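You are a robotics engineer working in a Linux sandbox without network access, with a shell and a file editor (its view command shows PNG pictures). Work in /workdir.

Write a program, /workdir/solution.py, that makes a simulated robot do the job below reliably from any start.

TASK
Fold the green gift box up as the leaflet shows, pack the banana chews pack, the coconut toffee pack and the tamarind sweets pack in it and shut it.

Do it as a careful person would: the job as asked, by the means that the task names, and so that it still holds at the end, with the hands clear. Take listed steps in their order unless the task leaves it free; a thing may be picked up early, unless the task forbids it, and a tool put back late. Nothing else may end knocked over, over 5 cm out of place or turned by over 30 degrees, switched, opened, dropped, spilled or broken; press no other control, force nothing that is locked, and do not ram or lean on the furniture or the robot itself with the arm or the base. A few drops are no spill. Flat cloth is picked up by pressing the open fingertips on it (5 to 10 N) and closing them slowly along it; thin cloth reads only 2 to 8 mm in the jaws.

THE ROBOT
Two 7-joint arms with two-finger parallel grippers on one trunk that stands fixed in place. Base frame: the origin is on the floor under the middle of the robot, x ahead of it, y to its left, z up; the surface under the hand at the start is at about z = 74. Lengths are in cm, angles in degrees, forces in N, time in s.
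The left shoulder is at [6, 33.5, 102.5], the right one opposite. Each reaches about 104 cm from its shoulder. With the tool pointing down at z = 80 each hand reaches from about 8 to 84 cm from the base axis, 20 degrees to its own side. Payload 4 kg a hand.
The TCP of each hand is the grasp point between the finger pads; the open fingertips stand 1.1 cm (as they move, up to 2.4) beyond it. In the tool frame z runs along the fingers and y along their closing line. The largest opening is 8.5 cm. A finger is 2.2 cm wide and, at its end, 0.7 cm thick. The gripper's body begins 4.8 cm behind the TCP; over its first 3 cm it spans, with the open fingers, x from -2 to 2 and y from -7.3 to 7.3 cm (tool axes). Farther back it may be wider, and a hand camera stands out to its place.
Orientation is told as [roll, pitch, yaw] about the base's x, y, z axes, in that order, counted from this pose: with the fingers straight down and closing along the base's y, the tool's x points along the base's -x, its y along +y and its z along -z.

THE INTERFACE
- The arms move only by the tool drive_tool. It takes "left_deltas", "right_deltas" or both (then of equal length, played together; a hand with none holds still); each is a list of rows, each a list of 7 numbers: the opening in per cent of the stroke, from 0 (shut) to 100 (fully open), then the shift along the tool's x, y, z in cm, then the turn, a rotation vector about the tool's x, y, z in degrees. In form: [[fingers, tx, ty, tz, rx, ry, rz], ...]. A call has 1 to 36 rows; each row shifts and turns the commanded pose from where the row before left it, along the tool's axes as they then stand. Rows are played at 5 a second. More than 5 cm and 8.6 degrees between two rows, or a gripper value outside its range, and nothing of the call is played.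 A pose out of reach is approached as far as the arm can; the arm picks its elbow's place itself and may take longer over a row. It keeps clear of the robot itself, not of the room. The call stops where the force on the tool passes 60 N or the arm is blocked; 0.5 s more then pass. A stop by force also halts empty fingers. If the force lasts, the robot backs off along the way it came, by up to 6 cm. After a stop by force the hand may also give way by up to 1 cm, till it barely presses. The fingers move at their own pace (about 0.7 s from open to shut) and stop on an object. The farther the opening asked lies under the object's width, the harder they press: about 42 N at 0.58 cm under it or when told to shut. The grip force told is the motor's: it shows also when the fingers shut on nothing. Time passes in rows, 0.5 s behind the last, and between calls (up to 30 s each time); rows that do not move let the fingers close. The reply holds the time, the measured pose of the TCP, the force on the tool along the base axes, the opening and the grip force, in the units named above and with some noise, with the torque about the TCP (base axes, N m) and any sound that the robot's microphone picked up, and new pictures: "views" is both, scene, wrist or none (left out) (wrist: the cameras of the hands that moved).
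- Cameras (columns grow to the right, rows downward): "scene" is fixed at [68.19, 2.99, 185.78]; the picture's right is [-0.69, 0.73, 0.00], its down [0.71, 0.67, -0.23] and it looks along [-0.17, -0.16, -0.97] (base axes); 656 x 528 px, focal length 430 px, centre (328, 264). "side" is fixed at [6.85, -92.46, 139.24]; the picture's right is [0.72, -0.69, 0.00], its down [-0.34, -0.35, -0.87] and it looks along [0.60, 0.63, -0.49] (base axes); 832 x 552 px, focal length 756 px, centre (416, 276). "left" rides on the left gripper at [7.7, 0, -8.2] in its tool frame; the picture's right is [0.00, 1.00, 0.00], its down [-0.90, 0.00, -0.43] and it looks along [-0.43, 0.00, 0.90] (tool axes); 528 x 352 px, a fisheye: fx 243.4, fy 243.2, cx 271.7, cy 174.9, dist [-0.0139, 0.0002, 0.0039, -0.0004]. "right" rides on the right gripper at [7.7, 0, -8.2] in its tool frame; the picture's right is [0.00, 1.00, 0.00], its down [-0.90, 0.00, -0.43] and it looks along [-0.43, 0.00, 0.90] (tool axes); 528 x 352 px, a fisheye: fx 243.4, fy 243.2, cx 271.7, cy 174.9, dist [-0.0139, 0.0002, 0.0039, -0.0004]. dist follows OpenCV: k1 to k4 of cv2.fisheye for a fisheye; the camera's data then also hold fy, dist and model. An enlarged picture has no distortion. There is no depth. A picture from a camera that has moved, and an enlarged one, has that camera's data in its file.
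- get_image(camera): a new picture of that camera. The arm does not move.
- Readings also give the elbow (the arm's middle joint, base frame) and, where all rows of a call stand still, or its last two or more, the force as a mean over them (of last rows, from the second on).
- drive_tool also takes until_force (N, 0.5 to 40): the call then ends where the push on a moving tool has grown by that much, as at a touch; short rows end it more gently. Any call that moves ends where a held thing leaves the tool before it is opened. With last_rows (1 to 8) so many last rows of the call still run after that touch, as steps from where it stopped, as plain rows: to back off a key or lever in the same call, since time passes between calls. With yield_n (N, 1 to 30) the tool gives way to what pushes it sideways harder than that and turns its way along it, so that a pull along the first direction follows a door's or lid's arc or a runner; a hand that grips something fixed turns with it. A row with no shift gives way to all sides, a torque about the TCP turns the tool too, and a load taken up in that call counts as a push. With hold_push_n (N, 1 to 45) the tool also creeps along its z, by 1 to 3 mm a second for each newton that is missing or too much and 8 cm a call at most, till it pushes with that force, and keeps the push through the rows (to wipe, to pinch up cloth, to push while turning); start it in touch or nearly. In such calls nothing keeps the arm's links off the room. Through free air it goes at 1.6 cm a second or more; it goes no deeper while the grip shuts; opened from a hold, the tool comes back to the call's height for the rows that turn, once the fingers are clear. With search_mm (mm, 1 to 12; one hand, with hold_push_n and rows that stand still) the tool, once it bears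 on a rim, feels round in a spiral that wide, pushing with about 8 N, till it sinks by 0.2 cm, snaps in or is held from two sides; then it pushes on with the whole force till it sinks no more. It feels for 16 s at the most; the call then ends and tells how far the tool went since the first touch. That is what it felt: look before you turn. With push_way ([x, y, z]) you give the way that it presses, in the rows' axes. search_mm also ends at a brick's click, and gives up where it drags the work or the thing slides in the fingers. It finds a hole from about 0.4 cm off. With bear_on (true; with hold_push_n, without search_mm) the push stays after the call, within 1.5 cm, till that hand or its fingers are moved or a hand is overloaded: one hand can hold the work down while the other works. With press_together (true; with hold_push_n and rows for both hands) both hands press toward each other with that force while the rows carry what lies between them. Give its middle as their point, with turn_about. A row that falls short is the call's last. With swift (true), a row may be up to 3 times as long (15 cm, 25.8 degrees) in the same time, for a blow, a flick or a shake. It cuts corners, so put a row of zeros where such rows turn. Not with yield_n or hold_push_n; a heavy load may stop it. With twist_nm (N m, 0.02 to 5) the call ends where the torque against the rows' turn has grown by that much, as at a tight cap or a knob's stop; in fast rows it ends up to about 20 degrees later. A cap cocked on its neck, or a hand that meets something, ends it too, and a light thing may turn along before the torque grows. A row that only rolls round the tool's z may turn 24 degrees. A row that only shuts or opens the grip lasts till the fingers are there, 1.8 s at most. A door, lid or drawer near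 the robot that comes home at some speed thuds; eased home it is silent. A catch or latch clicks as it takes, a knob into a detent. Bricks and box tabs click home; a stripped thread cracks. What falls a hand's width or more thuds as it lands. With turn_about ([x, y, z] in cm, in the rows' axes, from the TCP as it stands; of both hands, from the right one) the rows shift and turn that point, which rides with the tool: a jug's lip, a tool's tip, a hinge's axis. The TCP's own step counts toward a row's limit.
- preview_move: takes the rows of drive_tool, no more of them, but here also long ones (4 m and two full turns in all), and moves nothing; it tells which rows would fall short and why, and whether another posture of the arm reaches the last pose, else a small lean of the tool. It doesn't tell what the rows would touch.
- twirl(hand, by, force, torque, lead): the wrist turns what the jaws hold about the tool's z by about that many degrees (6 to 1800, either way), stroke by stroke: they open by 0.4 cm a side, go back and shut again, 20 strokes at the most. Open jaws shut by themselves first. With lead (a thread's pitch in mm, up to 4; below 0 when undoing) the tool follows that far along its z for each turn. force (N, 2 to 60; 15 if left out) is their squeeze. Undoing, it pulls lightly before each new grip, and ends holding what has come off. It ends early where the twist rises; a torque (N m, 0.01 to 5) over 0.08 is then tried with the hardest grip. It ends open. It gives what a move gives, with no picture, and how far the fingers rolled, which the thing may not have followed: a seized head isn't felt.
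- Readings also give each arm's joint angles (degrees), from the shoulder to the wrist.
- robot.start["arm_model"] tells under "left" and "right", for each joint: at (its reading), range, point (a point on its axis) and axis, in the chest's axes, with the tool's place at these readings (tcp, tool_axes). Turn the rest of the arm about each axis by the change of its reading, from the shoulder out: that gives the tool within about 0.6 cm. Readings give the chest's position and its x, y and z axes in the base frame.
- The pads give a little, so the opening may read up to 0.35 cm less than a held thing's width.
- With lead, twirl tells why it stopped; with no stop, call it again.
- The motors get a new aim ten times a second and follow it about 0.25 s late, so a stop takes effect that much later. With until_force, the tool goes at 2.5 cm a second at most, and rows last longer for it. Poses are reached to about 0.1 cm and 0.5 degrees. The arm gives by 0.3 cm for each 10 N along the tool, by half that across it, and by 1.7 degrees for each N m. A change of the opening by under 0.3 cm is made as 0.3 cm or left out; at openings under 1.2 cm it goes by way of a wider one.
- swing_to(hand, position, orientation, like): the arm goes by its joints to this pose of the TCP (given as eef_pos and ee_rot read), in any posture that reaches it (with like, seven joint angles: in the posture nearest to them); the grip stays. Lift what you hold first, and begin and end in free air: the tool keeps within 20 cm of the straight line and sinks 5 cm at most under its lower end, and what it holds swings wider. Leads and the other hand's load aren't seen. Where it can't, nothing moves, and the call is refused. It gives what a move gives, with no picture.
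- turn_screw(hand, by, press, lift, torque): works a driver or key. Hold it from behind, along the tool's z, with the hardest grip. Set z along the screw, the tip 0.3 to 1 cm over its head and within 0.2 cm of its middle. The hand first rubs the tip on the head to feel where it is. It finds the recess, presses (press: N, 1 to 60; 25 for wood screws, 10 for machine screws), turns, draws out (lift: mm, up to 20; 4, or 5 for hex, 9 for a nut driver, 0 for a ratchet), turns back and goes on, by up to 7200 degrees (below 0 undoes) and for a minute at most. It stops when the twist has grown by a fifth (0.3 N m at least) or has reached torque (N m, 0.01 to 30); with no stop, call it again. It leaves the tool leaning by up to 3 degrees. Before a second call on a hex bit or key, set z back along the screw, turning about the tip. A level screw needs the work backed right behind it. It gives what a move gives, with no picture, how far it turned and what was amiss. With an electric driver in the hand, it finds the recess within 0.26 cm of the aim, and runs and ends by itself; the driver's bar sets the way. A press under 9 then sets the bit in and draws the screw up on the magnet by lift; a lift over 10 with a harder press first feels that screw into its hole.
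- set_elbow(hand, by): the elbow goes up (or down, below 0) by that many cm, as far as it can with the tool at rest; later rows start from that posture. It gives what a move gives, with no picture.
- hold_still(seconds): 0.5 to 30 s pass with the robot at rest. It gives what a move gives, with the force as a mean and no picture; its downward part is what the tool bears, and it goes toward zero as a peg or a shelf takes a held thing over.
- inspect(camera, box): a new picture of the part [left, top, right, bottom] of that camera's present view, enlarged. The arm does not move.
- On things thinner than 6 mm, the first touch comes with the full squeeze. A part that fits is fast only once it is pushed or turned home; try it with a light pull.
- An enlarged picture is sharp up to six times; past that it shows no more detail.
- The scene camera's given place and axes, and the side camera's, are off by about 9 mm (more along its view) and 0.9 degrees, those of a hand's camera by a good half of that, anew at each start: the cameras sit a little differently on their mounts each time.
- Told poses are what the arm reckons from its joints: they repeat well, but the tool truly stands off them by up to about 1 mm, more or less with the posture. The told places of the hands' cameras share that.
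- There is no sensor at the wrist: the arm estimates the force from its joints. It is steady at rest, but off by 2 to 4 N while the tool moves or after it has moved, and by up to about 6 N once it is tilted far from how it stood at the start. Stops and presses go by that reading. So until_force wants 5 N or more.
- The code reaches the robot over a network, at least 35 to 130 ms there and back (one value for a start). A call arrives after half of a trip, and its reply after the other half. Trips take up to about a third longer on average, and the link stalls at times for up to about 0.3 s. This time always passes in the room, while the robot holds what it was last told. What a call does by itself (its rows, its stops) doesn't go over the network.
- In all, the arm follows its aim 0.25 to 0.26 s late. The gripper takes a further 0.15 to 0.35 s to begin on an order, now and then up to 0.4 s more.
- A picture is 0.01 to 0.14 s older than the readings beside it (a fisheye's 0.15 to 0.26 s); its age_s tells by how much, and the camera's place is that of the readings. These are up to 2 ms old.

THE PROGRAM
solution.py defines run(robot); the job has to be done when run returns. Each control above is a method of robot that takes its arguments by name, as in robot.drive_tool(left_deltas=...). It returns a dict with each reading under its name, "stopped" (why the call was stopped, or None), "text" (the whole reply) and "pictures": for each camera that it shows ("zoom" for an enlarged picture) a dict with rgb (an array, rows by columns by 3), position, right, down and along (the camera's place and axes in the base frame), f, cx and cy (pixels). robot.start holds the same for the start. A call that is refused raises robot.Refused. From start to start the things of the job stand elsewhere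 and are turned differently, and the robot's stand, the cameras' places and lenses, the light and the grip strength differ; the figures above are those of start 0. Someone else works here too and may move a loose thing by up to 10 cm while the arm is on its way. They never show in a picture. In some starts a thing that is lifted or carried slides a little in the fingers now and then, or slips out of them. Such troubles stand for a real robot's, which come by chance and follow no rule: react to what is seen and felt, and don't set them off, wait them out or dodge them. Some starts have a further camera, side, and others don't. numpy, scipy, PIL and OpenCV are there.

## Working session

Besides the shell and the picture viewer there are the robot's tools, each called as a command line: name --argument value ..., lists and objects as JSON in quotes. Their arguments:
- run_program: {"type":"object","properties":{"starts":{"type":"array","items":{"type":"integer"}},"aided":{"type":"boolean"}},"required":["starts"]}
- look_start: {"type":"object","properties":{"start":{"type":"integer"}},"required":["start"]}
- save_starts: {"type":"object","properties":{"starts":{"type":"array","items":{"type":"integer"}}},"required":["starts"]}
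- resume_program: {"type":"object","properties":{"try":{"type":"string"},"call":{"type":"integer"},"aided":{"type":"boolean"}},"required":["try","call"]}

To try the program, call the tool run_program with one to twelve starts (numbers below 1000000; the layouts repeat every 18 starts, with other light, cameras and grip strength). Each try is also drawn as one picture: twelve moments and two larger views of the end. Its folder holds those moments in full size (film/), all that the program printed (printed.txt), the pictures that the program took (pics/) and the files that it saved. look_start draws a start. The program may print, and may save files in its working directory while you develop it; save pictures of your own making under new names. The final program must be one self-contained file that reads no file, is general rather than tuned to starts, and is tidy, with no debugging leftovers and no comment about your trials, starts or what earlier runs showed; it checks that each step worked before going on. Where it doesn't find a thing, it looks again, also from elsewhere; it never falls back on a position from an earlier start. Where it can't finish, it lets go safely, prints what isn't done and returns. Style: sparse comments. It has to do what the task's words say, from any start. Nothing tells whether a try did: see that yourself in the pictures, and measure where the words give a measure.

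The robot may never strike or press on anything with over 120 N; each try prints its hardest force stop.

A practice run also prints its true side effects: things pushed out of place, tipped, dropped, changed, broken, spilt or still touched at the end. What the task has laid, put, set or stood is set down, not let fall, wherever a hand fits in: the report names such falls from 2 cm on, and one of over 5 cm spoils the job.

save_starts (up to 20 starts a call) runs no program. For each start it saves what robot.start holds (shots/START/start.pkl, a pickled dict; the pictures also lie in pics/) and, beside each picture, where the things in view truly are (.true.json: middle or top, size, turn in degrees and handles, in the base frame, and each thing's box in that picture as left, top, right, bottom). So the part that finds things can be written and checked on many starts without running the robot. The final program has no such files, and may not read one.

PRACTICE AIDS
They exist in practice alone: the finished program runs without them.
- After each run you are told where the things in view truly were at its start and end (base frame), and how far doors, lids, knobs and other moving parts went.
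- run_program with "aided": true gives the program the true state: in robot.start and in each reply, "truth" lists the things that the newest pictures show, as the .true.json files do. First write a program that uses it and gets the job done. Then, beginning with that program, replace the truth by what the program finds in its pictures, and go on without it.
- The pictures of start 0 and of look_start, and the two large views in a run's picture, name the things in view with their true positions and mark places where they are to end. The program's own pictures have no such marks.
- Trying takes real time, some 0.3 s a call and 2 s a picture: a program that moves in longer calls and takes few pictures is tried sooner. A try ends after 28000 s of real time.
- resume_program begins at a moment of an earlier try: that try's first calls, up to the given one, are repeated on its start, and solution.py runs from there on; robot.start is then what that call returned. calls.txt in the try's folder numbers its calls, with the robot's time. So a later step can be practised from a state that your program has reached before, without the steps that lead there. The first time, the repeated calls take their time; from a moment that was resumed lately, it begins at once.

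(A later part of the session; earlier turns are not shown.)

run_program --starts '[2,3,6,7,11,0,8,12,15,17]' --aided true

```text
start 2: the program ran to its end; ended at 700 s after 264 calls; force stops 0; side effects: none; picture: runs/050_start2/film.png
truly, at the start (base frame, cm): green gift box middle [51.1, -7.1, 74.1], turned -58.0 degrees; banana chews pack middle [39.6, 31.8, 75.1], turned -110.0 degrees; green gift box inside top [51.4, -6.8, 74.3], turned -58.0 degrees; coconut toffee pack middle [55.1, 26.9, 75.1], turned 166.0 degrees; tamarind sweets pack middle [50.9, -33.8, 75.1], turned -104.0 degrees; green gift box right front ear middle [50.0, -23.7, 74.1], turned to -0.0 degrees (shut 90.0, open 0.0); green gift box right outer wall middle [58.6, -19.0, 74.1], turned to 0.0 degrees (shut 90.0, open 0.0); green gift box right wall top middle [60.5, -22.0, 74.1], turned to 0.0 degrees (shut 90.0, open 0.0); green gift box front wall middle [42.7, -12.3, 74.1], turned to 0.0 degrees (shut 90.0, open 0.0); green gift box left back ear middle [52.2, 9.6, 74.1], turned to 0.0 degrees (shut 90.0, open 0.0); green gift box right inner wall middle [62.4, -25.0, 74.1], turned to 0.0 degrees (shut 90.0, open 0.0); green gift box left lid wing middle [61.4, 13.7, 74.1], turned to 0.0 degrees (shut 90.0, open 0.0); green gift box left inner wall middle [39.8, 10.9, 74.1], turned to 0.0 degrees (shut 90.0, open 0.0); green gift box left wall top middle [41.7, 7.9, 74.1], turned to 0.0 degrees (shut 90.0, open 0.0); green gift box left outer wall middle [43.6, 4.9, 74.1], turned to 0.0 degrees (shut 90.0, open 0.0); green gift box right back ear middle [66.5, -13.3, 74.1], turned to 0.0 degrees (shut 90.0, open 0.0)
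truly, at the end (base frame, cm): green gift box middle [52.7, 11.1, 74.1], turned -91.0 degrees; banana chews pack middle [34.7, 38.0, 75.1], turned 180.0 degrees; green gift box inside top [53.1, 11.1, 74.3], turned -91.0 degrees; coconut toffee pack middle [63.6, 38.0, 75.1], turned -180.0 degrees; tamarind sweets pack middle [51.3, -34.1, 75.1], turned -180.0 degrees; green gift box left lid wing middle [61.8, 23.2, 86.9], turned to 3.7 degrees (shut 90.0, open 0.0); green gift box right lid wing middle [61.7, -1.1, 86.8], turned to 0.1 degrees (shut 90.0, open 0.0); green gift box right wall top middle [52.6, 0.6, 80.7], turned to 90.0 degrees (shut 90.0, open 0.0); green gift box left wall top middle [52.8, 21.7, 80.6], turned to 92.1 degrees (shut 90.0, open 0.0); green gift box tuck flap middle [65.1, 11.0, 95.5], turned to 0.0 degrees (shut 90.0, open 0.0); green gift box right outer wall middle [52.5, 0.3, 77.4], turned to 89.6 degrees (shut 90.0, open 0.0); green gift box right front ear middle [48.9, 0.7, 77.3], turned to 89.6 degrees (shut 90.0, open 0.0); green gift box left outer wall middle [52.8, 22.0, 77.4], turned to 89.6 degrees (shut 90.0, open 0.0); green gift box left front ear middle [49.1, 21.7, 77.3], turned to 89.6 degrees (shut 90.0, open 0.0); green gift box right inner wall middle [52.6, 1.0, 77.4], turned to 89.4 degrees (shut 90.0, open 0.0); green gift box left inner wall middle [52.8, 21.3, 77.4], turned to 87.2 degrees (shut 90.0, open 0.0)
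truly, parts that move: green gift box right front ear turns from 90 (shut) to 0 (open) degrees: -0 at the start, -34.4 to 154.1 on the way, 89.6 at the end; green gift box right outer wall turns from 90 (shut) to 0 (open) degrees: 0 at the start, -0.1 to 90.5 on the way, 89.6 at the end; green gift box right wall top turns from 90 (shut) to 0 (open) degrees: 0 at the start, 0 to 91 on the way, 90 at the end; green gift box front wall turns from 90 (shut) to 0 (open) degrees: 0 at the start, 0 to 148.4 on the way, 90.3 at the end; green gift box left back ear turns from 90 (shut) to 0 (open) degrees: 0 at the start, -50.5 to 149.7 on the way, 89.6 at the end; green gift box right inner wall turns from 90 (shut) to 0 (open) degrees: 0 at the start, -0.1 to 136.1 on the way, 89.4 at the end; green gift box left lid wing turns from 90 (shut) to 0 (open) degrees: 0 at the start, -18.8 to 69.7 on the way, 3.7 at the end; green gift box left inner wall turns from 90 (shut) to 0 (open) degrees: 0 at the start, 0 to 136.4 on the way, 87.2 at the end

start 3: the program ran to its end; ended at 883 s after 333 calls; force stops 0; side effects: none; picture: runs/050_start3/film.png
truly, at the start (base frame, cm): green gift box middle [46.9, 12.5, 74.1], turned -109.0 degrees; banana chews pack middle [39.3, 41.0, 75.1], turned -31.0 degrees; green gift box inside top [47.2, 12.3, 74.3], turned -109.0 degrees; coconut toffee pack middle [51.3, 49.0, 75.1], turned 54.0 degrees; tamarind sweets pack middle [41.3, -27.9, 75.1], turned -39.0 degrees; green gift box right front ear middle [33.2, 2.9, 74.1], turned to -0.0 degrees (shut 90.0, open 0.0); green gift box right outer wall middle [42.2, -0.8, 74.1], turned to 0.0 degrees (shut 90.0, open 0.0); green gift box right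 wall top middle [41.1, -4.2, 74.1], turned to 0.0 degrees (shut 90.0, open 0.0); green gift box right inner wall middle [39.9, -7.6, 74.1], turned to 0.0 degrees (shut 90.0, open 0.0); green gift box front wall middle [37.5, 15.7, 74.1], turned to 0.0 degrees (shut 90.0, open 0.0); green gift box right back ear middle [51.7, -3.5, 74.1], turned to 0.0 degrees (shut 90.0, open 0.0); green gift box back wall middle [56.2, 9.2, 74.1], turned to -0.0 degrees (shut 90.0, open 0.0); green gift box left inner wall middle [53.8, 32.5, 74.1], turned to 0.0 degrees (shut 90.0, open 0.0); green gift box left front ear middle [42.0, 28.4, 74.1], turned to -0.0 degrees (shut 90.0, open 0.0); green gift box left wall top middle [52.6, 29.2, 74.1], turned to 0.0 degrees (shut 90.0, open 0.0); green gift box right lid wing middle [61.6, -5.5, 74.1], turned to 0.0 degrees (shut 90.0, open 0.0)
truly, at the end (base frame, cm): green gift box middle [52.1, 12.0, 74.1], turned -89.0 degrees; banana chews pack middle [52.5, 18.5, 75.4], turned 2.0 degrees; green gift box inside top [52.5, 12.0, 74.3], turned -89.0 degrees; coconut toffee pack middle [53.1, 5.7, 75.4], turned 1.0 degrees; tamarind sweets pack middle [52.7, 12.1, 75.4], turned 0.0 degrees; green gift box left wall top middle [51.9, 22.5, 80.7], turned to 89.3 degrees (shut 90.0, open 0.0); green gift box right wall top middle [52.2, 1.5, 80.7], turned to 84.9 degrees (shut 90.0, open 0.0); green gift box left front ear middle [48.2, 22.5, 77.3], turned to 89.6 degrees (shut 90.0, open 0.0); green gift box right front ear middle [48.5, 1.4, 77.3], turned to 89.6 degrees (shut 90.0, open 0.0); green gift box left outer wall middle [51.9, 22.9, 77.4], turned to 89.6 degrees (shut 90.0, open 0.0); green gift box right outer wall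 middle [52.2, 1.2, 77.4], turned to 89.6 degrees (shut 90.0, open 0.0); green gift box left lid wing middle [51.9, 21.6, 78.0], turned to 93.0 degrees (shut 90.0, open 0.0); green gift box right lid wing middle [52.2, 2.4, 78.0], turned to 92.1 degrees (shut 90.0, open 0.0); green gift box left inner wall middle [51.9, 22.2, 77.5], turned to 90.1 degrees (shut 90.0, open 0.0); green gift box right inner wall middle [52.2, 1.9, 77.5], turned to 94.4 degrees (shut 90.0, open 0.0); green gift box left back ear middle [55.5, 22.6, 77.2], turned to 89.6 degrees (shut 90.0, open 0.0)
truly, parts that move: green gift box right front ear turns from 90 (shut) to 0 (open) degrees: -0 at the start, -33.1 to 155 on the way, 89.6 at the end; green gift box right outer wall turns from 90 (shut) to 0 (open) degrees: 0 at the start, -0.1 to 90.5 on the way, 89.6 at the end; green gift box right wall top turns from 90 (shut) to 0 (open) degrees: 0 at the start, 0 to 88.2 on the way, 84.9 at the end; green gift box right inner wall turns from 90 (shut) to 0 (open) degrees: 0 at the start, 0 to 138 on the way, 94.4 at the end; green gift box front wall turns from 90 (shut) to 0 (open) degrees: 0 at the start, 0 to 146.9 on the way, 89.2 at the end; green gift box right back ear turns from 90 (shut) to 0 (open) degrees: 0 at the start, -11.9 to 148.4 on the way, 89.6 at the end; green gift box back wall turns from 90 (shut) to 0 (open) degrees: -0 at the start, -0 to 145.7 on the way, 91.2 at the end; green gift box left inner wall turns from 90 (shut) to 0 (open) degrees: 0 at the start, 0 to 132.1 on the way, 90.1 at the end

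start 6: the program ran to its end; ended at 886 s after 344 calls; force stops 0; side effects: none; picture: runs/050_start6/film.png
truly, at the start (base frame, cm): green gift box middle [52.9, -6.1, 74.1], turned -68.0 degrees; banana chews pack middle [85.6, 28.4, 75.1], turned -44.0 degrees; green gift box inside top [53.2, -5.9, 74.3], turned -68.0 degrees; coconut toffee pack middle [67.6, 26.4, 75.1], turned -129.0 degrees; tamarind sweets pack middle [65.1, -38.9, 75.1], turned -15.0 degrees; green gift box left inner wall middle [44.8, 13.6, 74.1], turned to 0.0 degrees (shut 90.0, open 0.0); green gift box left back ear middle [56.7, 10.1, 74.1], turned to 0.0 degrees (shut 90.0, open 0.0); green gift box left wall top middle [46.1, 10.3, 74.1], turned to 0.0 degrees (shut 90.0, open 0.0); green gift box left outer wall middle [47.5, 7.0, 74.1], turned to 0.0 degrees (shut 90.0, open 0.0); green gift box left lid wing middle [66.5, 12.7, 74.1], turned to 0.0 degrees (shut 90.0, open 0.0); green gift box right front ear middle [49.0, -22.2, 74.1], turned to -0.0 degrees (shut 90.0, open 0.0); green gift box left front ear middle [38.7, 2.7, 74.1], turned to -0.0 degrees (shut 90.0, open 0.0); green gift box right wall top middle [59.6, -22.4, 74.1], turned to 0.0 degrees (shut 90.0, open 0.0); green gift box right outer wall middle [58.2, -19.1, 74.1], turned to 0.0 degrees (shut 90.0, open 0.0); green gift box right inner wall middle [61.0, -25.7, 74.1], turned to 0.0 degrees (shut 90.0, open 0.0); green gift box back wall middle [62.0, -2.3, 74.1], turned to -0.0 degrees (shut 90.0, open 0.0)
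truly, at the end (base frame, cm): green gift box middle [52.6, 10.8, 74.1], turned -96.0 degrees; banana chews pack middle [53.8, 17.2, 75.4], turned -5.0 degrees; green gift box inside top [53.0, 10.8, 74.3], turned -96.0 degrees; coconut toffee pack middle [52.5, 4.5, 75.4], turned 174.0 degrees; tamarind sweets pack middle [53.4, 10.7, 75.4], turned -6.0 degrees; green gift box left wall top middle [53.6, 21.3, 80.7], turned to 88.8 degrees (shut 90.0, open 0.0); green gift box right wall top middle [51.6, 0.3, 80.7], turned to 87.2 degrees (shut 90.0, open 0.0); green gift box left front ear middle [49.9, 21.6, 77.3], turned to 89.6 degrees (shut 90.0, open 0.0); green gift box right front ear middle [47.9, 0.7, 77.3], turned to 89.6 degrees (shut 90.0, open 0.0); green gift box left outer wall middle [53.6, 21.6, 77.4], turned to 89.6 degrees (shut 90.0, open 0.0); green gift box right outer wall middle [51.6, 0.0, 77.4], turned to 89.6 degrees (shut 90.0, open 0.0); green gift box left lid wing middle [53.5, 20.3, 78.0], turned to 93.4 degrees (shut 90.0, open 0.0); green gift box left inner wall middle [53.6, 20.9, 77.5], turned to 90.6 degrees (shut 90.0, open 0.0); green gift box right lid wing middle [51.7, 1.3, 78.0], turned to 93.4 degrees (shut 90.0, open 0.0); green gift box right inner wall middle [51.6, 0.7, 77.5], turned to 92.1 degrees (shut 90.0, open 0.0); green gift box right back ear middle [55.2, 0.0, 77.2], turned to 89.6 degrees (shut 90.0, open 0.0)
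truly, parts that move: green gift box left inner wall turns from 90 (shut) to 0 (open) degrees: 0 at the start, 0 to 132.4 on the way, 90.6 at the end; green gift box left back ear turns from 90 (shut) to 0 (open) degrees: 0 at the start, -27.9 to 149.5 on the way, 89.6 at the end; green gift box left wall top turns from 90 (shut) to 0 (open) degrees: 0 at the start, -0.2 to 90.5 on the way, 88.8 at the end; green gift box left outer wall turns from 90 (shut) to 0 (open) degrees: 0 at the start, 0 to 90.5 on the way, 89.6 at the end; green gift box left lid wing turns from 90 (shut) to 0 (open) degrees: 0 at the start, -18.7 to 158.5 on the way, 93.4 at the end; green gift box right front ear turns from 90 (shut) to 0 (open) degrees: -0 at the start, -34.2 to 153.5 on the way, 89.6 at the end; green gift box left front ear turns from 90 (shut) to 0 (open) degrees: -0 at the start, -31.3 to 154.6 on the way, 89.6 at the end; green gift box right wall top turns from 90 (shut) to 0 (open) degrees: 0 at the start, 0 to 90.3 on the way, 87.2 at the end

start 7: the program ran to its end; ended at 852 s after 333 calls; force stops 0; side effects: none; picture: runs/050_start7/film.png
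truly, at the start (base frame, cm): green gift box middle [45.3, -4.9, 74.1], turned -76.0 degrees; banana chews pack middle [33.2, 40.1, 75.1], turned 146.0 degrees; green gift box inside top [45.7, -4.8, 74.3], turned -76.0 degrees; coconut toffee pack middle [58.6, 24.6, 75.1], turned -17.0 degrees; tamarind sweets pack middle [30.0, -29.8, 75.1], turned -51.0 degrees; green gift box left back ear middle [51.5, 10.6, 74.1], turned to 0.0 degrees (shut 90.0, open 0.0); green gift box left lid wing middle [61.6, 11.7, 74.1], turned to 0.0 degrees (shut 90.0, open 0.0); green gift box left inner wall middle [40.2, 15.7, 74.1], turned to 0.0 degrees (shut 90.0, open 0.0); green gift box left wall top middle [41.0, 12.3, 74.1], turned to 0.0 degrees (shut 90.0, open 0.0); green gift box left outer wall middle [41.9, 8.8, 74.1], turned to 0.0 degrees (shut 90.0, open 0.0); green gift box right outer wall middle [48.7, -18.5, 74.1], turned to 0.0 degrees (shut 90.0, open 0.0); green gift box right front ear middle [39.1, -20.3, 74.1], turned to -0.0 degrees (shut 90.0, open 0.0); green gift box front wall middle [35.7, -7.2, 74.1], turned to 0.0 degrees (shut 90.0, open 0.0); green gift box right wall top middle [49.6, -22.0, 74.1], turned to 0.0 degrees (shut 90.0, open 0.0); green gift box right back ear middle [58.1, -15.6, 74.1], turned to 0.0 degrees (shut 90.0, open 0.0); green gift box back wall middle [54.9, -2.5, 74.1], turned to -0.0 degrees (shut 90.0, open 0.0)
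truly, at the end (base frame, cm): green gift box middle [52.5, 9.8, 74.1], turned -92.0 degrees; banana chews pack middle [53.1, 16.3, 75.4], turned -1.0 degrees; green gift box inside top [52.9, 9.8, 74.3], turned -92.0 degrees; coconut toffee pack middle [52.9, 3.2, 75.4], turned -2.0 degrees; tamarind sweets pack middle [53.0, 9.8, 75.4], turned -2.0 degrees; green gift box right wall top middle [52.1, -0.7, 80.7], turned to 87.4 degrees (shut 90.0, open 0.0); green gift box left wall top middle [52.8, 20.4, 80.6], turned to 91.1 degrees (shut 90.0, open 0.0); green gift box right front ear middle [48.4, -0.5, 77.3], turned to 89.6 degrees (shut 90.0, open 0.0); green gift box left front ear middle [49.1, 20.5, 77.3], turned to 89.6 degrees (shut 90.0, open 0.0); green gift box right outer wall middle [52.1, -1.0, 77.4], turned to 89.6 degrees (shut 90.0, open 0.0); green gift box left outer wall middle [52.8, 20.7, 77.4], turned to 89.6 degrees (shut 90.0, open 0.0); green gift box left lid wing middle [52.8, 19.4, 78.0], turned to 92.6 degrees (shut 90.0, open 0.0); green gift box right inner wall middle [52.1, -0.3, 77.5], turned to 92.0 degrees (shut 90.0, open 0.0); green gift box right lid wing middle [52.1, 0.3, 78.0], turned to 93.9 degrees (shut 90.0, open 0.0); green gift box left inner wall middle [52.8, 20.0, 77.4], turned to 88.3 degrees (shut 90.0, open 0.0); green gift box left back ear middle [56.4, 20.2, 77.2], turned to 89.6 degrees (shut 90.0, open 0.0)
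truly, parts that move: green gift box left back ear turns from 90 (shut) to 0 (open) degrees: 0 at the start, -50.5 to 149.6 on the way, 89.6 at the end; green gift box left lid wing turns from 90 (shut) to 0 (open) degrees: 0 at the start, -19.4 to 157.3 on the way, 92.6 at the end; green gift box left inner wall turns from 90 (shut) to 0 (open) degrees: 0 at the start, 0 to 137 on the way, 88.3 at the end; green gift box left wall top turns from 90 (shut) to 0 (open) degrees: 0 at the start, 0 to 92.7 on the way, 91.1 at the end; green gift box left outer wall turns from 90 (shut) to 0 (open) degrees: 0 at the start, 0 to 90.5 on the way, 89.6 at the end; green gift box right outer wall turns from 90 (shut) to 0 (open) degrees: 0 at the start, -0.1 to 90.5 on the way, 89.6 at the end; green gift box right front ear turns from 90 (shut) to 0 (open) degrees: -0 at the start, -34 to 154.8 on the way, 89.6 at the end; green gift box front wall turns from 90 (shut) to 0 (open) degrees: 0 at the start, 0 to 148 on the way, 89.2 at the end

start 11: the program ran to its end; ended at 899 s after 343 calls; force stops 0; side effects: none; picture: runs/050_start11/film.png
truly, at the start (base frame, cm): green gift box middle [38.7, -5.4, 74.1], turned -61.0 degrees; banana chews pack middle [39.4, 36.7, 75.1], turned -71.0 degrees; green gift box inside top [39.0, -5.2, 74.3], turned -61.0 degrees; coconut toffee pack middle [54.7, 29.1, 75.1], turned 88.0 degrees; tamarind sweets pack middle [33.3, -32.9, 75.1], turned 151.0 degrees; green gift box right back ear middle [53.8, -12.4, 74.1], turned to 0.0 degrees (shut 90.0, open 0.0); green gift box right outer wall middle [45.5, -17.7, 74.1], turned to 0.0 degrees (shut 90.0, open 0.0); green gift box right wall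 top middle [47.2, -20.9, 74.1], turned to 0.0 degrees (shut 90.0, open 0.0); green gift box right lid wing middle [61.9, -6.4, 74.1], turned to 0.0 degrees (shut 90.0, open 0.0); green gift box right inner wall middle [49.0, -23.9, 74.1], turned to 0.0 degrees (shut 90.0, open 0.0); green gift box back wall middle [47.3, -0.6, 74.1], turned to -0.0 degrees (shut 90.0, open 0.0); green gift box lid middle [55.9, 4.1, 74.1], turned to 0.0 degrees (shut 90.0, open 0.0); green gift box right front ear middle [36.7, -21.9, 74.1], turned to -0.0 degrees (shut 90.0, open 0.0); green gift box left lid wing middle [50.1, 14.8, 74.1], turned to 0.0 degrees (shut 90.0, open 0.0); green gift box front wall middle [30.0, -10.2, 74.1], turned to 0.0 degrees (shut 90.0, open 0.0); green gift box tuck flap middle [64.1, 8.7, 74.1], turned to -0.0 degrees (shut 90.0, open 0.0)
truly, at the end (base frame, cm): green gift box middle [52.1, 11.0, 74.1], turned -93.0 degrees; banana chews pack middle [52.9, 17.5, 75.4], turned -2.0 degrees; green gift box inside top [52.5, 11.0, 74.3], turned -93.0 degrees; coconut toffee pack middle [52.3, 4.5, 75.4], turned -3.0 degrees; tamarind sweets pack middle [52.6, 10.9, 75.4], turned 177.0 degrees; green gift box left wall top middle [52.6, 21.5, 80.7], turned to 89.8 degrees (shut 90.0, open 0.0); green gift box right wall top middle [51.5, 0.5, 80.7], turned to 85.4 degrees (shut 90.0, open 0.0); green gift box left front ear middle [48.9, 21.7, 77.3], turned to 89.6 degrees (shut 90.0, open 0.0); green gift box right front ear middle [47.9, 0.7, 77.3], turned to 89.6 degrees (shut 90.0, open 0.0); green gift box left outer wall middle [52.6, 21.9, 77.4], turned to 89.6 degrees (shut 90.0, open 0.0); green gift box right outer wall middle [51.5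, 0.2, 77.4], turned to 89.6 degrees (shut 90.0, open 0.0); green gift box left lid wing middle [52.5, 20.6, 78.0], turned to 92.6 degrees (shut 90.0, open 0.0); green gift box right inner wall middle [51.6, 0.9, 77.5], turned to 93.9 degrees (shut 90.0, open 0.0); green gift box left inner wall middle [52.6, 21.2, 77.5], turned to 89.5 degrees (shut 90.0, open 0.0); green gift box right lid wing middle [51.6, 1.5, 78.0], turned to 93.7 degrees (shut 90.0, open 0.0); green gift box left back ear middle [56.2, 21.4, 77.2], turned to 89.6 degrees (shut 90.0, open 0.0)
truly, parts that move: green gift box right back ear turns from 90 (shut) to 0 (open) degrees: 0 at the start, -20.1 to 149.3 on the way, 89.6 at the end; green gift box right outer wall turns from 90 (shut) to 0 (open) degrees: 0 at the start, -0.1 to 90.5 on the way, 89.6 at the end; green gift box right wall top turns from 90 (shut) to 0 (open) degrees: 0 at the start, 0 to 88.6 on the way, 85.4 at the end; green gift box right lid wing turns from 90 (shut) to 0 (open) degrees: 0 at the start, -0.7 to 158.9 on the way, 93.7 at the end; green gift box right inner wall turns from 90 (shut) to 0 (open) degrees: 0 at the start, 0 to 137 on the way, 93.9 at the end; green gift box back wall turns from 90 (shut) to 0 (open) degrees: -0 at the start, -0 to 149.6 on the way, 91.2 at the end; green gift box lid turns from 90 (shut) to 0 (open) degrees: 0 at the start, -51.7 to 90.9 on the way, 90.9 at the end; green gift box right front ear turns from 90 (shut) to 0 (open) degrees: -0 at the start, -33.8 to 155.1 on the way, 89.6 at the end

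start 0: the program ran to its end; ended at 711 s after 262 calls; force stops 0; side effects: none; picture: runs/050_start0/film.png
truly, at the start (base frame, cm): green gift box middle [60.1, -3.7, 74.1], turned -122.0 degrees; banana chews pack middle [42.5, 9.1, 75.1], turned 123.0 degrees; green gift box inside top [60.4, -3.9, 74.3], turned -122.0 degrees; coconut toffee pack middle [59.3, 21.5, 75.1], turned -168.0 degrees; tamarind sweets pack middle [57.4, -33.4, 75.1], turned -169.0 degrees; green gift box left front ear middle [58.8, 12.9, 74.1], turned to -0.0 degrees (shut 90.0, open 0.0); green gift box front wall middle [51.7, 1.4, 74.1], turned to 0.0 degrees (shut 90.0, open 0.0); green gift box left outer wall middle [67.5, 8.3, 74.1], turned to 0.0 degrees (shut 90.0, open 0.0); green gift box left wall top middle [69.4, 11.3, 74.1], turned to 0.0 degrees (shut 90.0, open 0.0); green gift box left inner wall middle [71.2, 14.3, 74.1], turned to 0.0 degrees (shut 90.0, open 0.0); green gift box right front ear middle [44.7, -10.1, 74.1], turned to -0.0 degrees (shut 90.0, open 0.0); green gift box left back ear middle [75.5, 2.6, 74.1], turned to 0.0 degrees (shut 90.0, open 0.0); green gift box right wall top middle [50.8, -18.8, 74.1], turned to 0.0 degrees (shut 90.0, open 0.0); green gift box right inner wall middle [49.0, -21.8, 74.1], turned to 0.0 degrees (shut 90.0, open 0.0); green gift box right outer wall middle [52.7, -15.7, 74.1], turned to 0.0 degrees (shut 90.0, open 0.0); green gift box back wall middle [68.6, -8.9, 74.1], turned to -0.0 degrees (shut 90.0, open 0.0)
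truly, at the end (base frame, cm): green gift box middle [52.7, 10.8, 74.1], turned -90.0 degrees; banana chews pack middle [43.3, 48.0, 75.1], turned 180.0 degrees; green gift box inside top [53.1, 10.8, 74.3], turned -90.0 degrees; coconut toffee pack middle [63.9, 38.0, 75.1], turned -180.0 degrees; tamarind sweets pack middle [57.4, -33.4, 75.1], turned -169.0 degrees; green gift box left lid wing middle [61.6, 22.9, 86.9], turned to 3.7 degrees (shut 90.0, open 0.0); green gift box right lid wing middle [61.7, -1.4, 86.9], turned to 0.1 degrees (shut 90.0, open 0.0); green gift box right wall top middle [52.7, 0.3, 80.7], turned to 88.1 degrees (shut 90.0, open 0.0); green gift box left wall top middle [52.8, 21.3, 80.6], turned to 92.0 degrees (shut 90.0, open 0.0); green gift box tuck flap middle [64.9, 10.8, 95.6], turned to 0.0 degrees (shut 90.0, open 0.0); green gift box left outer wall middle [52.8, 21.7, 77.4], turned to 89.6 degrees (shut 90.0, open 0.0); green gift box right outer wall middle [52.7, 0.0, 77.4], turned to 89.6 degrees (shut 90.0, open 0.0); green gift box left front ear middle [49.2, 21.3, 77.2], turned to 89.6 degrees (shut 90.0, open 0.0); green gift box right front ear middle [49.1, 0.3, 77.2], turned to 89.6 degrees (shut 90.0, open 0.0); green gift box right inner wall middle [52.7, 0.7, 77.5], turned to 91.2 degrees (shut 90.0, open 0.0); green gift box left inner wall middle [52.8, 20.9, 77.4], turned to 87.3 degrees (shut 90.0, open 0.0)
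truly, parts that move: green gift box left front ear turns from 90 (shut) to 0 (open) degrees: -0 at the start, -34.1 to 155.3 on the way, 89.6 at the end; green gift box front wall turns from 90 (shut) to 0 (open) degrees: 0 at the start, 0 to 148.4 on the way, 90.7 at the end; green gift box left outer wall turns from 90 (shut) to 0 (open) degrees: 0 at the start, -0.1 to 90.5 on the way, 89.6 at the end; green gift box left wall top turns from 90 (shut) to 0 (open) degrees: 0 at the start, 0 to 93.4 on the way, 92 at the end; green gift box left inner wall turns from 90 (shut) to 0 (open) degrees: 0 at the start, 0 to 136.4 on the way, 87.3 at the end; green gift box right front ear turns from 90 (shut) to 0 (open) degrees: -0 at the start, -34.1 to 153.9 on the way, 89.6 at the end; green gift box left back ear turns from 90 (shut) to 0 (open) degrees: 0 at the start, -54.3 to 151.5 on the way, 89.6 at the end; green gift box right wall top turns from 90 (shut) to 0 (open) degrees: 0 at the start, 0 to 89.1 on the way, 88.1 at the end

start 8: the program ran to its end; ended at 685 s after 251 calls; force stops 0; side effects: none; picture: runs/050_start8/film.png
truly, at the start (base frame, cm): green gift box middle [41.0, -9.8, 74.1], turned -67.0 degrees; banana chews pack middle [42.9, 15.8, 75.1], turned -153.0 degrees; green gift box inside top [41.4, -9.6, 74.3], turned -67.0 degrees; coconut toffee pack middle [40.7, 29.7, 75.1], turned -75.0 degrees; tamarind sweets pack middle [37.8, -41.0, 75.1], turned 134.0 degrees; green gift box right wall top middle [48.0, -26.0, 74.1], turned to 0.0 degrees (shut 90.0, open 0.0); green gift box right outer wall middle [46.6, -22.7, 74.1], turned to 0.0 degrees (shut 90.0, open 0.0); green gift box right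 inner wall middle [49.4, -29.3, 74.1], turned to 0.0 degrees (shut 90.0, open 0.0); green gift box right front ear middle [37.3, -26.0, 74.1], turned to -0.0 degrees (shut 90.0, open 0.0); green gift box right back ear middle [55.3, -18.3, 74.1], turned to 0.0 degrees (shut 90.0, open 0.0); green gift box left lid wing middle [54.4, 9.2, 74.1], turned to 0.0 degrees (shut 90.0, open 0.0); green gift box left back ear middle [44.6, 6.5, 74.1], turned to 0.0 degrees (shut 90.0, open 0.0); green gift box front wall middle [31.9, -13.7, 74.1], turned to 0.0 degrees (shut 90.0, open 0.0); green gift box back wall middle [50.1, -5.9, 74.1], turned to -0.0 degrees (shut 90.0, open 0.0); green gift box right lid wing middle [64.0, -13.1, 74.1], turned to 0.0 degrees (shut 90.0, open 0.0); green gift box lid middle [59.0, -2.0, 74.1], turned to 0.0 degrees (shut 90.0, open 0.0)
truly, at the end (base frame, cm): green gift box middle [52.7, 10.7, 74.1], turned -90.0 degrees; banana chews pack middle [60.3, 41.9, 75.1], turned 180.0 degrees; green gift box inside top [53.1, 10.7, 74.3], turned -90.0 degrees; coconut toffee pack middle [36.0, 37.0, 75.1], turned 0.0 degrees; tamarind sweets pack middle [37.8, -41.0, 75.1], turned 134.0 degrees; green gift box left lid wing middle [61.7, 22.8, 86.9], turned to 3.8 degrees (shut 90.0, open 0.0); green gift box right lid wing middle [61.7, -1.5, 86.9], turned to 0.1 degrees (shut 90.0, open 0.0); green gift box right wall top middle [52.6, 0.2, 80.7], turned to 89.3 degrees (shut 90.0, open 0.0); green gift box left wall top middle [52.8, 21.2, 80.6], turned to 91.3 degrees (shut 90.0, open 0.0); green gift box tuck flap middle [65.1, 10.6, 95.5], turned to 0.0 degrees (shut 90.0, open 0.0); green gift box right outer wall middle [52.6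, -0.2, 77.4], turned to 89.6 degrees (shut 90.0, open 0.0); green gift box right front ear middle [49.0, 0.2, 77.3], turned to 89.6 degrees (shut 90.0, open 0.0); green gift box left outer wall middle [52.8, 21.5, 77.4], turned to 89.6 degrees (shut 90.0, open 0.0); green gift box left front ear middle [49.1, 21.2, 77.3], turned to 89.6 degrees (shut 90.0, open 0.0); green gift box right inner wall middle [52.6, 0.5, 77.5], turned to 90.1 degrees (shut 90.0, open 0.0); green gift box left inner wall middle [52.8, 20.8, 77.4], turned to 88.1 degrees (shut 90.0, open 0.0)
truly, parts that move: green gift box right wall top turns from 90 (shut) to 0 (open) degrees: 0 at the start, 0 to 90.3 on the way, 89.3 at the end; green gift box right outer wall turns from 90 (shut) to 0 (open) degrees: 0 at the start, -0.1 to 90.5 on the way, 89.6 at the end; green gift box right inner wall turns from 90 (shut) to 0 (open) degrees: 0 at the start, -0.1 to 136.3 on the way, 90.1 at the end; green gift box right front ear turns from 90 (shut) to 0 (open) degrees: -0 at the start, -34.2 to 153 on the way, 89.6 at the end; green gift box right back ear turns from 90 (shut) to 0 (open) degrees: 0 at the start, -25.5 to 150.5 on the way, 89.6 at the end; green gift box left lid wing turns from 90 (shut) to 0 (open) degrees: 0 at the start, -19.1 to 68.8 on the way, 3.8 at the end; green gift box left back ear turns from 90 (shut) to 0 (open) degrees: 0 at the start, -47.3 to 148.7 on the way, 89.6 at the end; green gift box front wall turns from 90 (shut) to 0 (open) degrees: 0 at the start, 0 to 147.8 on the way, 89.8 at the end

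start 12: the program ran to its end; ended at 884 s after 356 calls; force stops 0; side effects: none; picture: runs/050_start12/film.png
truly, at the start (base frame, cm): green gift box middle [48.5, -6.4, 74.1], turned 150.0 degrees; banana chews pack middle [36.1, 22.0, 75.1], turned 22.0 degrees; green gift box inside top [48.3, -6.7, 74.3], turned 150.0 degrees; coconut toffee pack middle [54.2, 37.4, 75.1], turned 18.0 degrees; tamarind sweets pack middle [49.3, -42.4, 75.1], turned -149.0 degrees; green gift box right front ear middle [41.9, 8.9, 74.1], turned to -0.0 degrees (shut 90.0, open 0.0); green gift box front wall middle [53.5, 2.2, 74.1], turned to 0.0 degrees (shut 90.0, open 0.0); green gift box left lid wing middle [49.0, -29.6, 74.1], turned to 0.0 degrees (shut 90.0, open 0.0); green gift box left back ear middle [55.2, -21.6, 74.1], turned to 0.0 degrees (shut 90.0, open 0.0); green gift box lid middle [38.6, -23.3, 74.1], turned to 0.0 degrees (shut 90.0, open 0.0); green gift box back wall middle [43.5, -14.9, 74.1], turned to -0.0 degrees (shut 90.0, open 0.0); green gift box tuck flap middle [33.8, -31.4, 74.1], turned to -0.0 degrees (shut 90.0, open 0.0); green gift box right outer wall middle [36.4, 0.8, 74.1], turned to 0.0 degrees (shut 90.0, open 0.0); green gift box left outer wall middle [60.7, -13.5, 74.1], turned to 0.0 degrees (shut 90.0, open 0.0); green gift box right wall top middle [33.3, 2.6, 74.1], turned to 0.0 degrees (shut 90.0, open 0.0); green gift box left wall top middle [63.8, -15.3, 74.1], turned to 0.0 degrees (shut 90.0, open 0.0)
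truly, at the end (base frame, cm): green gift box middle [52.3, 10.8, 74.1], turned -92.0 degrees; banana chews pack middle [53.0, 16.6, 75.4], turned -1.0 degrees; green gift box inside top [52.7, 10.7, 74.3], turned -92.0 degrees; coconut toffee pack middle [52.5, 4.4, 75.4], turned -3.0 degrees; tamarind sweets pack middle [52.8, 10.7, 75.4], turned -2.0 degrees; green gift box left wall top middle [52.7, 21.3, 80.7], turned to 90.2 degrees (shut 90.0, open 0.0); green gift box right wall top middle [51.9, 0.2, 80.7], turned to 86.2 degrees (shut 90.0, open 0.0); green gift box left front ear middle [49.0, 21.4, 77.3], turned to 89.6 degrees (shut 90.0, open 0.0); green gift box left outer wall middle [52.7, 21.6, 77.4], turned to 89.6 degrees (shut 90.0, open 0.0); green gift box right front ear middle [48.2, 0.4, 77.3], turned to 89.6 degrees (shut 90.0, open 0.0); green gift box right outer wall middle [51.9, -0.1, 77.4], turned to 89.6 degrees (shut 90.0, open 0.0); green gift box left lid wing middle [52.7, 20.4, 78.0], turned to 91.8 degrees (shut 90.0, open 0.0); green gift box left inner wall middle [52.7, 20.9, 77.4], turned to 89.2 degrees (shut 90.0, open 0.0); green gift box right lid wing middle [51.9, 1.2, 78.0], turned to 93.1 degrees (shut 90.0, open 0.0); green gift box right inner wall middle [51.9, 0.6, 77.5], turned to 93.2 degrees (shut 90.0, open 0.0); green gift box left back ear middle [56.3, 21.1, 77.2], turned to 89.6 degrees (shut 90.0, open 0.0)
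truly, parts that move: green gift box right front ear turns from 90 (shut) to 0 (open) degrees: -0 at the start, -34.5 to 154.4 on the way, 89.6 at the end; green gift box front wall turns from 90 (shut) to 0 (open) degrees: 0 at the start, 0 to 147.9 on the way, 89.2 at the end; green gift box left lid wing turns from 90 (shut) to 0 (open) degrees: 0 at the start, -19 to 160.1 on the way, 91.8 at the end; green gift box left back ear turns from 90 (shut) to 0 (open) degrees: 0 at the start, -45.4 to 150.8 on the way, 89.6 at the end; green gift box lid turns from 90 (shut) to 0 (open) degrees: 0 at the start, -51.8 to 90.9 on the way, 90.9 at the end; green gift box back wall turns from 90 (shut) to 0 (open) degrees: -0 at the start, -0 to 151.2 on the way, 91.2 at the end; green gift box tuck flap turns from 90 (shut) to 0 (open) degrees: -0 at the start, -0 to 133.9 on the way, 88.8 at the end; green gift box right outer wall turns from 90 (shut) to 0 (open) degrees: 0 at the start, -0.1 to 90.5 on the way, 89.6 at the end

start 15: the program ran to its end; ended at 645 s after 224 calls; force stops 0; side effects: none; picture: runs/050_start15/film.png
truly, at the start (base frame, cm): green gift box middle [55.8, -4.1, 74.1], turned -83.0 degrees; banana chews pack middle [51.6, 26.6, 75.1], turned -165.0 degrees; green gift box inside top [56.2, -4.0, 74.3], turned -83.0 degrees; coconut toffee pack middle [67.8, 18.0, 75.1], turned 160.0 degrees; tamarind sweets pack middle [41.0, -54.3, 75.1], turned -26.0 degrees; green gift box left wall top middle [53.7, 13.5, 74.1], turned to 0.0 degrees (shut 90.0, open 0.0); green gift box left inner wall middle [53.3, 17.0, 74.1], turned to 0.0 degrees (shut 90.0, open 0.0); green gift box left outer wall middle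 [54.1, 10.0, 74.1], turned to 0.0 degrees (shut 90.0, open 0.0); green gift box left front ear middle [44.5, 8.2, 74.1], turned to -0.0 degrees (shut 90.0, open 0.0); green gift box left back ear middle [63.9, 10.5, 74.1], turned to 0.0 degrees (shut 90.0, open 0.0); green gift box right front ear middle [47.6, -18.6, 74.1], turned to -0.0 degrees (shut 90.0, open 0.0); green gift box right wall top middle [57.8, -21.6, 74.1], turned to 0.0 degrees (shut 90.0, open 0.0); green gift box right inner wall middle [58.2, -25.1, 74.1], turned to 0.0 degrees (shut 90.0, open 0.0); green gift box right outer wall middle [57.4, -18.1, 74.1], turned to 0.0 degrees (shut 90.0, open 0.0); green gift box front wall middle [45.9, -5.2, 74.1], turned to 0.0 degrees (shut 90.0, open 0.0); green gift box back wall middle [65.6, -2.9, 74.1], turned to -0.0 degrees (shut 90.0, open 0.0)
truly, at the end (base frame, cm): green gift box middle [47.0, 12.8, 74.1], turned -100.0 degrees; banana chews pack middle [64.8, 38.1, 75.1], turned 180.0 degrees; green gift box inside top [47.4, 12.7, 74.3], turned -100.0 degrees; coconut toffee pack middle [66.1, 48.0, 75.1], turned -179.0 degrees; tamarind sweets pack middle [41.0, -54.3, 75.1], turned -26.0 degrees; green gift box right inner wall middle [44.3, -2.9, 82.7], turned to 33.5 degrees (shut 90.0, open 0.0); green gift box left lid wing middle [57.8, 23.3, 86.9], turned to 3.7 degrees (shut 90.0, open 0.0); green gift box right lid wing middle [53.9, -0.7, 86.8], turned to 0.1 degrees (shut 90.0, open 0.0); green gift box right wall top middle [44.4, -2.4, 79.3], turned to 1.4 degrees (shut 90.0, open 0.0); green gift box left wall top middle [48.7, 23.2, 80.6], turned to 92.5 degrees (shut 90.0, open 0.0); green gift box tuck flap middle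 [59.2, 10.7, 95.4], turned to 1.3 degrees (shut 90.0, open 0.0); green gift box right front ear middle [41.6, 3.1, 77.3], turned to 89.5 degrees (shut 90.0, open 0.0); green gift box left front ear middle [45.1, 23.8, 77.3], turned to 89.6 degrees (shut 90.0, open 0.0); green gift box left outer wall middle [48.8, 23.5, 77.4], turned to 89.6 degrees (shut 90.0, open 0.0); green gift box right outer wall middle [44.8, 0.0, 76.6], turned to 48.3 degrees (shut 90.0, open 0.0); green gift box left inner wall middle [48.7, 22.8, 77.4], turned to 86.9 degrees (shut 90.0, open 0.0)
truly, parts that move: green gift box left wall top turns from 90 (shut) to 0 (open) degrees: 0 at the start, 0 to 94.1 on the way, 92.5 at the end; green gift box left inner wall turns from 90 (shut) to 0 (open) degrees: 0 at the start, 0 to 136.6 on the way, 86.9 at the end; green gift box left outer wall turns from 90 (shut) to 0 (open) degrees: 0 at the start, -0.1 to 90.5 on the way, 89.6 at the end; green gift box left front ear turns from 90 (shut) to 0 (open) degrees: -0 at the start, -32.9 to 154.1 on the way, 89.6 at the end; green gift box left back ear turns from 90 (shut) to 0 (open) degrees: 0 at the start, -54.6 to 149.7 on the way, 89.6 at the end; green gift box right front ear turns from 90 (shut) to 0 (open) degrees: -0 at the start, -34.6 to 154.3 on the way, 89.5 at the end; green gift box right wall top turns from 90 (shut) to 0 (open) degrees: 0 at the start, 0 to 4.9 on the way, 1.4 at the end; green gift box right inner wall turns from 90 (shut) to 0 (open) degrees: 0 at the start, -0.1 to 66.4 on the way, 33.5 at the end

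start 17: the program ran to its end; ended at 890 s after 345 calls; force stops 0; side effects: none; picture: runs/050_start17/film.png
truly, at the start (base frame, cm): green gift box middle [42.8, 3.1, 74.1], turned -76.0 degrees; banana chews pack middle [38.4, 38.4, 75.1], turned -168.0 degrees; green gift box inside top [43.2, 3.2, 74.3], turned -76.0 degrees; coconut toffee pack middle [55.9, 38.5, 75.1], turned -173.0 degrees; tamarind sweets pack middle [52.0, -31.2, 75.1], turned -71.0 degrees; green gift box right back ear middle [55.6, -7.6, 74.1], turned to 0.0 degrees (shut 90.0, open 0.0); green gift box right outer wall middle [46.2, -10.6, 74.1], turned to 0.0 degrees (shut 90.0, open 0.0); green gift box right wall top middle [47.1, -14.0, 74.1], turned to 0.0 degrees (shut 90.0, open 0.0); green gift box right inner wall middle [48.0, -17.5, 74.1], turned to 0.0 degrees (shut 90.0, open 0.0); green gift box right lid wing middle [64.9, -3.9, 74.1], turned to 0.0 degrees (shut 90.0, open 0.0); green gift box back wall middle [52.4, 5.5, 74.1], turned to -0.0 degrees (shut 90.0, open 0.0); green gift box lid middle [61.9, 7.9, 74.1], turned to -0.0 degrees (shut 90.0, open 0.0); green gift box right front ear middle [36.6, -12.4, 74.1], turned to -0.0 degrees (shut 90.0, open 0.0); green gift box front wall middle [33.2, 0.7, 74.1], turned to 0.0 degrees (shut 90.0, open 0.0); green gift box tuck flap middle [71.0, 10.2, 74.1], turned to -0.0 degrees (shut 90.0, open 0.0); green gift box left back ear middle [49.0, 18.6, 74.1], turned to 0.0 degrees (shut 90.0, open 0.0)
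truly, at the end (base frame, cm): green gift box middle [52.3, 10.9, 74.1], turned -92.0 degrees; banana chews pack middle [53.3, 17.3, 75.4], turned 178.0 degrees; green gift box inside top [52.7, 10.9, 74.3], turned -92.0 degrees; coconut toffee pack middle [52.7, 4.5, 75.4], turned 177.0 degrees; tamarind sweets pack middle [53.0, 10.8, 75.4], turned -3.0 degrees; green gift box left wall top middle [52.8, 21.4, 80.6], turned to 92.4 degrees (shut 90.0, open 0.0); green gift box right wall top middle [51.9, 0.4, 80.7], turned to 88.8 degrees (shut 90.0, open 0.0); green gift box right front ear middle [48.2, 0.5, 77.3], turned to 89.6 degrees (shut 90.0, open 0.0); green gift box left front ear middle [49.1, 21.6, 77.3], turned to 89.6 degrees (shut 90.0, open 0.0); green gift box left outer wall middle [52.8, 21.8, 77.4], turned to 89.6 degrees (shut 90.0, open 0.0); green gift box right outer wall middle [51.9, 0.1, 77.4], turned to 89.6 degrees (shut 90.0, open 0.0); green gift box left lid wing middle [52.7, 20.5, 78.0], turned to 91.5 degrees (shut 90.0, open 0.0); green gift box right lid wing middle [51.9, 1.4, 78.0], turned to 93.6 degrees (shut 90.0, open 0.0); green gift box right inner wall middle [51.9, 0.8, 77.5], turned to 90.5 degrees (shut 90.0, open 0.0); green gift box left inner wall middle [52.7, 21.0, 77.4], turned to 87.0 degrees (shut 90.0, open 0.0); green gift box left back ear middle [56.3, 21.3, 77.2], turned to 89.6 degrees (shut 90.0, open 0.0)
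truly, parts that move: green gift box right back ear turns from 90 (shut) to 0 (open) degrees: 0 at the start, -24.7 to 150.4 on the way, 89.6 at the end; green gift box right outer wall turns from 90 (shut) to 0 (open) degrees: 0 at the start, -0.1 to 90.5 on the way, 89.6 at the end; green gift box right wall top turns from 90 (shut) to 0 (open) degrees: 0 at the start, 0 to 91.8 on the way, 88.8 at the end; green gift box right inner wall turns from 90 (shut) to 0 (open) degrees: 0 at the start, -0.1 to 135.4 on the way, 90.5 at the end; green gift box right lid wing turns from 90 (shut) to 0 (open) degrees: 0 at the start, -0.2 to 158.7 on the way, 93.6 at the end; green gift box back wall turns from 90 (shut) to 0 (open) degrees: -0 at the start, -0 to 151.4 on the way, 91.2 at the end; green gift box lid turns from 90 (shut) to 0 (open) degrees: -0 at the start, -51.6 to 90.9 on the way, 90.9 at the end; green gift box right front ear turns from 90 (shut) to 0 (open) degrees: -0 at the start, -33.6 to 154.5 on the way, 89.6 at the end
```

```bash
cd /workdir; grep -nE "TROUBLE|NOT DONE|Failed" runs/050_start*/log.txt | cut -c1-220; for s in 2 15; do echo == $s; tail -32 runs/050_start$s/log.txt | cut -c1-230; done
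```

```text
runs/050_start0/log.txt:90:TROUBLE crease the wings the right hand fell short
runs/050_start0/log.txt:97:NOT DONE crease the wings
runs/050_start0/log.txt:99:TROUBLE crease the wings the right hand fell short
runs/050_start0/log.txt:106:NOT DONE crease the wings
runs/050_start0/log.txt:121:    raise Failed(f'could not {what}')
runs/050_start0/log.txt:122:<run_path>.Failed: could not crease the wings
runs/050_start15/log.txt:74:TROUBLE roll a side in the right hand fell short
runs/050_start15/log.txt:78:NOT DONE roll a side in
runs/050_start15/log.txt:81:TROUBLE roll a side in the right hand fell short
runs/050_start15/log.txt:85:NOT DONE roll a side in
runs/050_start15/log.txt:99:    raise Failed(f'could not {what}')
runs/050_start15/log.txt:100:<run_path>.Failed: could not roll a side in
runs/050_start2/log.txt:93:TROUBLE crease the wings the right hand fell short
runs/050_start2/log.txt:100:NOT DONE crease the wings
runs/050_start2/log.txt:102:TROUBLE crease the wings the right hand fell short
runs/050_start2/log.txt:109:NOT DONE crease the wings
runs/050_start2/log.txt:124:    raise Failed(f'could not {what}')
runs/050_start2/log.txt:125:<run_path>.Failed: could not crease the wings
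runs/050_start8/log.txt:87:TROUBLE crease the wings the right hand fell short
runs/050_start8/log.txt:94:NOT DONE crease the wings
runs/050_start8/log.txt:96:TROUBLE crease the wings the right hand fell short
runs/050_start8/log.txt:103:NOT DONE crease the wings
runs/050_start8/log.txt:118:    raise Failed(f'could not {what}')
runs/050_start8/log.txt:119:<run_path>.Failed: could not crease the wings
== 2
   #236>> right hand out of reach, approached as far as the arm can: row 1 (row 1: joint 4, 6 at its end (1 is at the shoulder); short by 1.8 cm and 0.0 degrees)
   #237>> left hand out of reach, approached as far as the arm can: row 5 (row 5: joint 6 at its end (1 is at the shoulder); short by 0.6 cm and 0.0 degrees)
   #238>> left hand out of reach, approached as far as the arm can: row 1 (row 1: joint 6 at its end (1 is at the shoulder); short by 1.0 cm and 1.0 degrees)
#245 LOOK t661 [52.8 11.2 -90.7] q1.00 box[0.1 -0.1 -0.1] LW4/4 RW0/0 LID-21/-20
NOT DONE crease the wings
   #247>> right hand out of reach, approached as far as the arm can: row 16 (row 16: the arm is stretched; short by 2.1 cm and 6.0 degrees)
TROUBLE crease the wings the right hand fell short
#247 trouble: l[-12.9 11.5 20.2] F[1 0 -0] g7.92[-1 65 -14 20 -3 114 76] r[13.9 10.2 20.6] F[1 0 2] g8.21[20 69 -8 9 -9 113 61] box[0.1 -0.1 -0.2] 
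   #248>> right hand out of reach, approached as far as the arm can: row 6 (row 6: joint 4, 6 at its end (1 is at the shoulder); short by 1.1 cm and 0.0 degrees)
   #249>> right hand out of reach, approached as far as the arm can: row 1 (row 1: joint 4, 6 at its end (1 is at the shoulder); short by 1.8 cm and 0.0 degrees)
   #250>> left hand out of reach, approached as far as the arm can: row 6 (row 6: joint 6 at its end (1 is at the shoulder); short by 1.0 cm and 0.0 degrees)
   #251>> left hand out of reach, approached as far as the arm can: row 1 (row 1: joint 6 at its end (1 is at the shoulder); short by 1.9 cm and 0.0 degrees)
#258 LOOK t688 [52.8 11.1 -90.6] q1.00 box[0.0 -0.1 -0.2] LW4/4 RW1/0 LID-21/-20
NOT DONE crease the wings
:
  File "solution.py", line 1323, in run
    try: job.work()
         ~~~~~~~~^^
  File "solution.py", line 1240, in work
    self.fold_lid()
    ~~~~~~~~~~~~~^^
  File "solution.py", line 1228, in fold_lid
    self.fold('crease the wings', self.crease_wings, wings(45, 64, 110), {'lid': -15}, self.look_at_lid)
    ~~~~~~~~~^^^^^^^^^^^^^^^^^^^^^^^^^^^^^^^^^^^^^^^^^^^^^^^^^^^^^^^^^^^^^^^^^^^^^^^^^^^^^^^^^^^^^^^^^^^
  File "solution.py", line 1310, in fold
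    log(f'#{s.n} STEP', what); Job.fold(s, what, *a, **k)
                               ~~~~~~~~^^^^^^^^^^^^^^^^^^
  File "solution.py", line 1204, in fold
    raise Failed(f'could not {what}')
<run_path>.Failed: could not crease the wings

#259 FAILED: l[-22.2 -4.0 17.0] F[1 0 1] g8.53[-26 29 -36 100 19 58 163] r[22.0 -4.0 17.1] F[-1 -0 0] g8.53[5 35 -36 90 22 63 134] box[0.0 -0.1 -0.3] 
== 15
#193 STEP roll a side in
#195 drawn: l[-10.5 0.1 6.7] F[0 -2 18] g4.52[1 35 -17 105 14 42 74] box[0.1 0.0 -0.1] RT1 RI34 FW89
   #196>> right hand out of reach, approached as far as the arm can: row 22 (row 22: joint 4 at its end (1 is at the shoulder); short by 0.2 cm and 7.0 degrees)
TROUBLE roll a side in the right hand fell short
#196 trouble: l[-10.5 0.1 6.7] F[0 -2 18] g4.52[1 35 -17 105 14 42 74] r[20.9 1.7 8.6] F[-1 1 -1] g4.68[-41 94 -84 145 -33 -57 62] box[0.1 0.0 -0.1] RO48
   #197>> right hand out of reach, approached as far as the arm can: row 5 (row 5: joint 4 at its end (1 is at the shoulder); short by 0.7 cm and 0.0 degrees)
#206 LOOK t596 [47.0 12.9 -99.7] q1.00 box[0.1 -0.0 -0.0] RO46/48 RT1/1 RI39/34 LID-21
NOT DONE roll a side in
#208 drawn: l[-10.4 0.1 6.7] F[-1 -2 23] g4.60[-18 45 -50 104 43 52 48] box[0.1 -0.0 -0.0] 
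   #209>> right hand out of reach, approached as far as the arm can: row 22 (row 22: joint 4 at its end (1 is at the shoulder); short by 0.2 cm and 7.0 degrees)
TROUBLE roll a side in the right hand fell short
#209 trouble: l[-10.4 0.1 6.7] F[-0 -2 22] g4.49[-18 45 -50 104 43 52 48] r[20.9 1.6 8.6] F[-1 1 -1] g4.64[-41 94 -84 145 -34 -57 63] box[0.1 -0.0 -0.0] 
   #210>> right hand out of reach, approached as far as the arm can: row 5 (row 5: joint 4 at its end (1 is at the shoulder); short by 0.7 cm and 0.0 degrees)
#219 LOOK t635 [47.0 12.9 -99.7] q1.00 box[0.1 -0.0 -0.0] RO46/48 RT1/1 RI39/34 LID-21
NOT DONE roll a side in
9, in work
    self.fold_walls()
    ~~~~~~~~~~~~~~~^^
  File "solution.py", line 1224, in fold_walls
    self.lock_side(s)
    ~~~~~~~~~~~~~~^^^
  File "solution.py", line 1212, in lock_side
    self.fold('roll a side in', roll_or_press, {('outer', s): (80, 90, 110)}, {('top', s): 90, ('inner', s): 90})
    ~~~~~~~~~^^^^^^^^^^^^^^^^^^^^^^^^^^^^^^^^^^^^^^^^^^^^^^^^^^^^^^^^^^^^^^^^^^^^^^^^^^^^^^^^^^^^^^^^^^^^^^^^^^^^
  File "solution.py", line 1310, in fold
    log(f'#{s.n} STEP', what); Job.fold(s, what, *a, **k)
                               ~~~~~~~~^^^^^^^^^^^^^^^^^^
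  File "solution.py", line 1204, in fold
    raise Failed(f'could not {what}')
<run_path>.Failed: could not roll a side in

#219 FAILED: l[-22.0 -4.0 17.0] F[1 0 0] g8.48[-49 48 -80 103 49 74 146] r[22.0 -4.1 16.9] F[-1 -0 -2] g8.52[12 27 -36 102 19 57 116] box[0.1 -0.0 -0.0] RFE90
```

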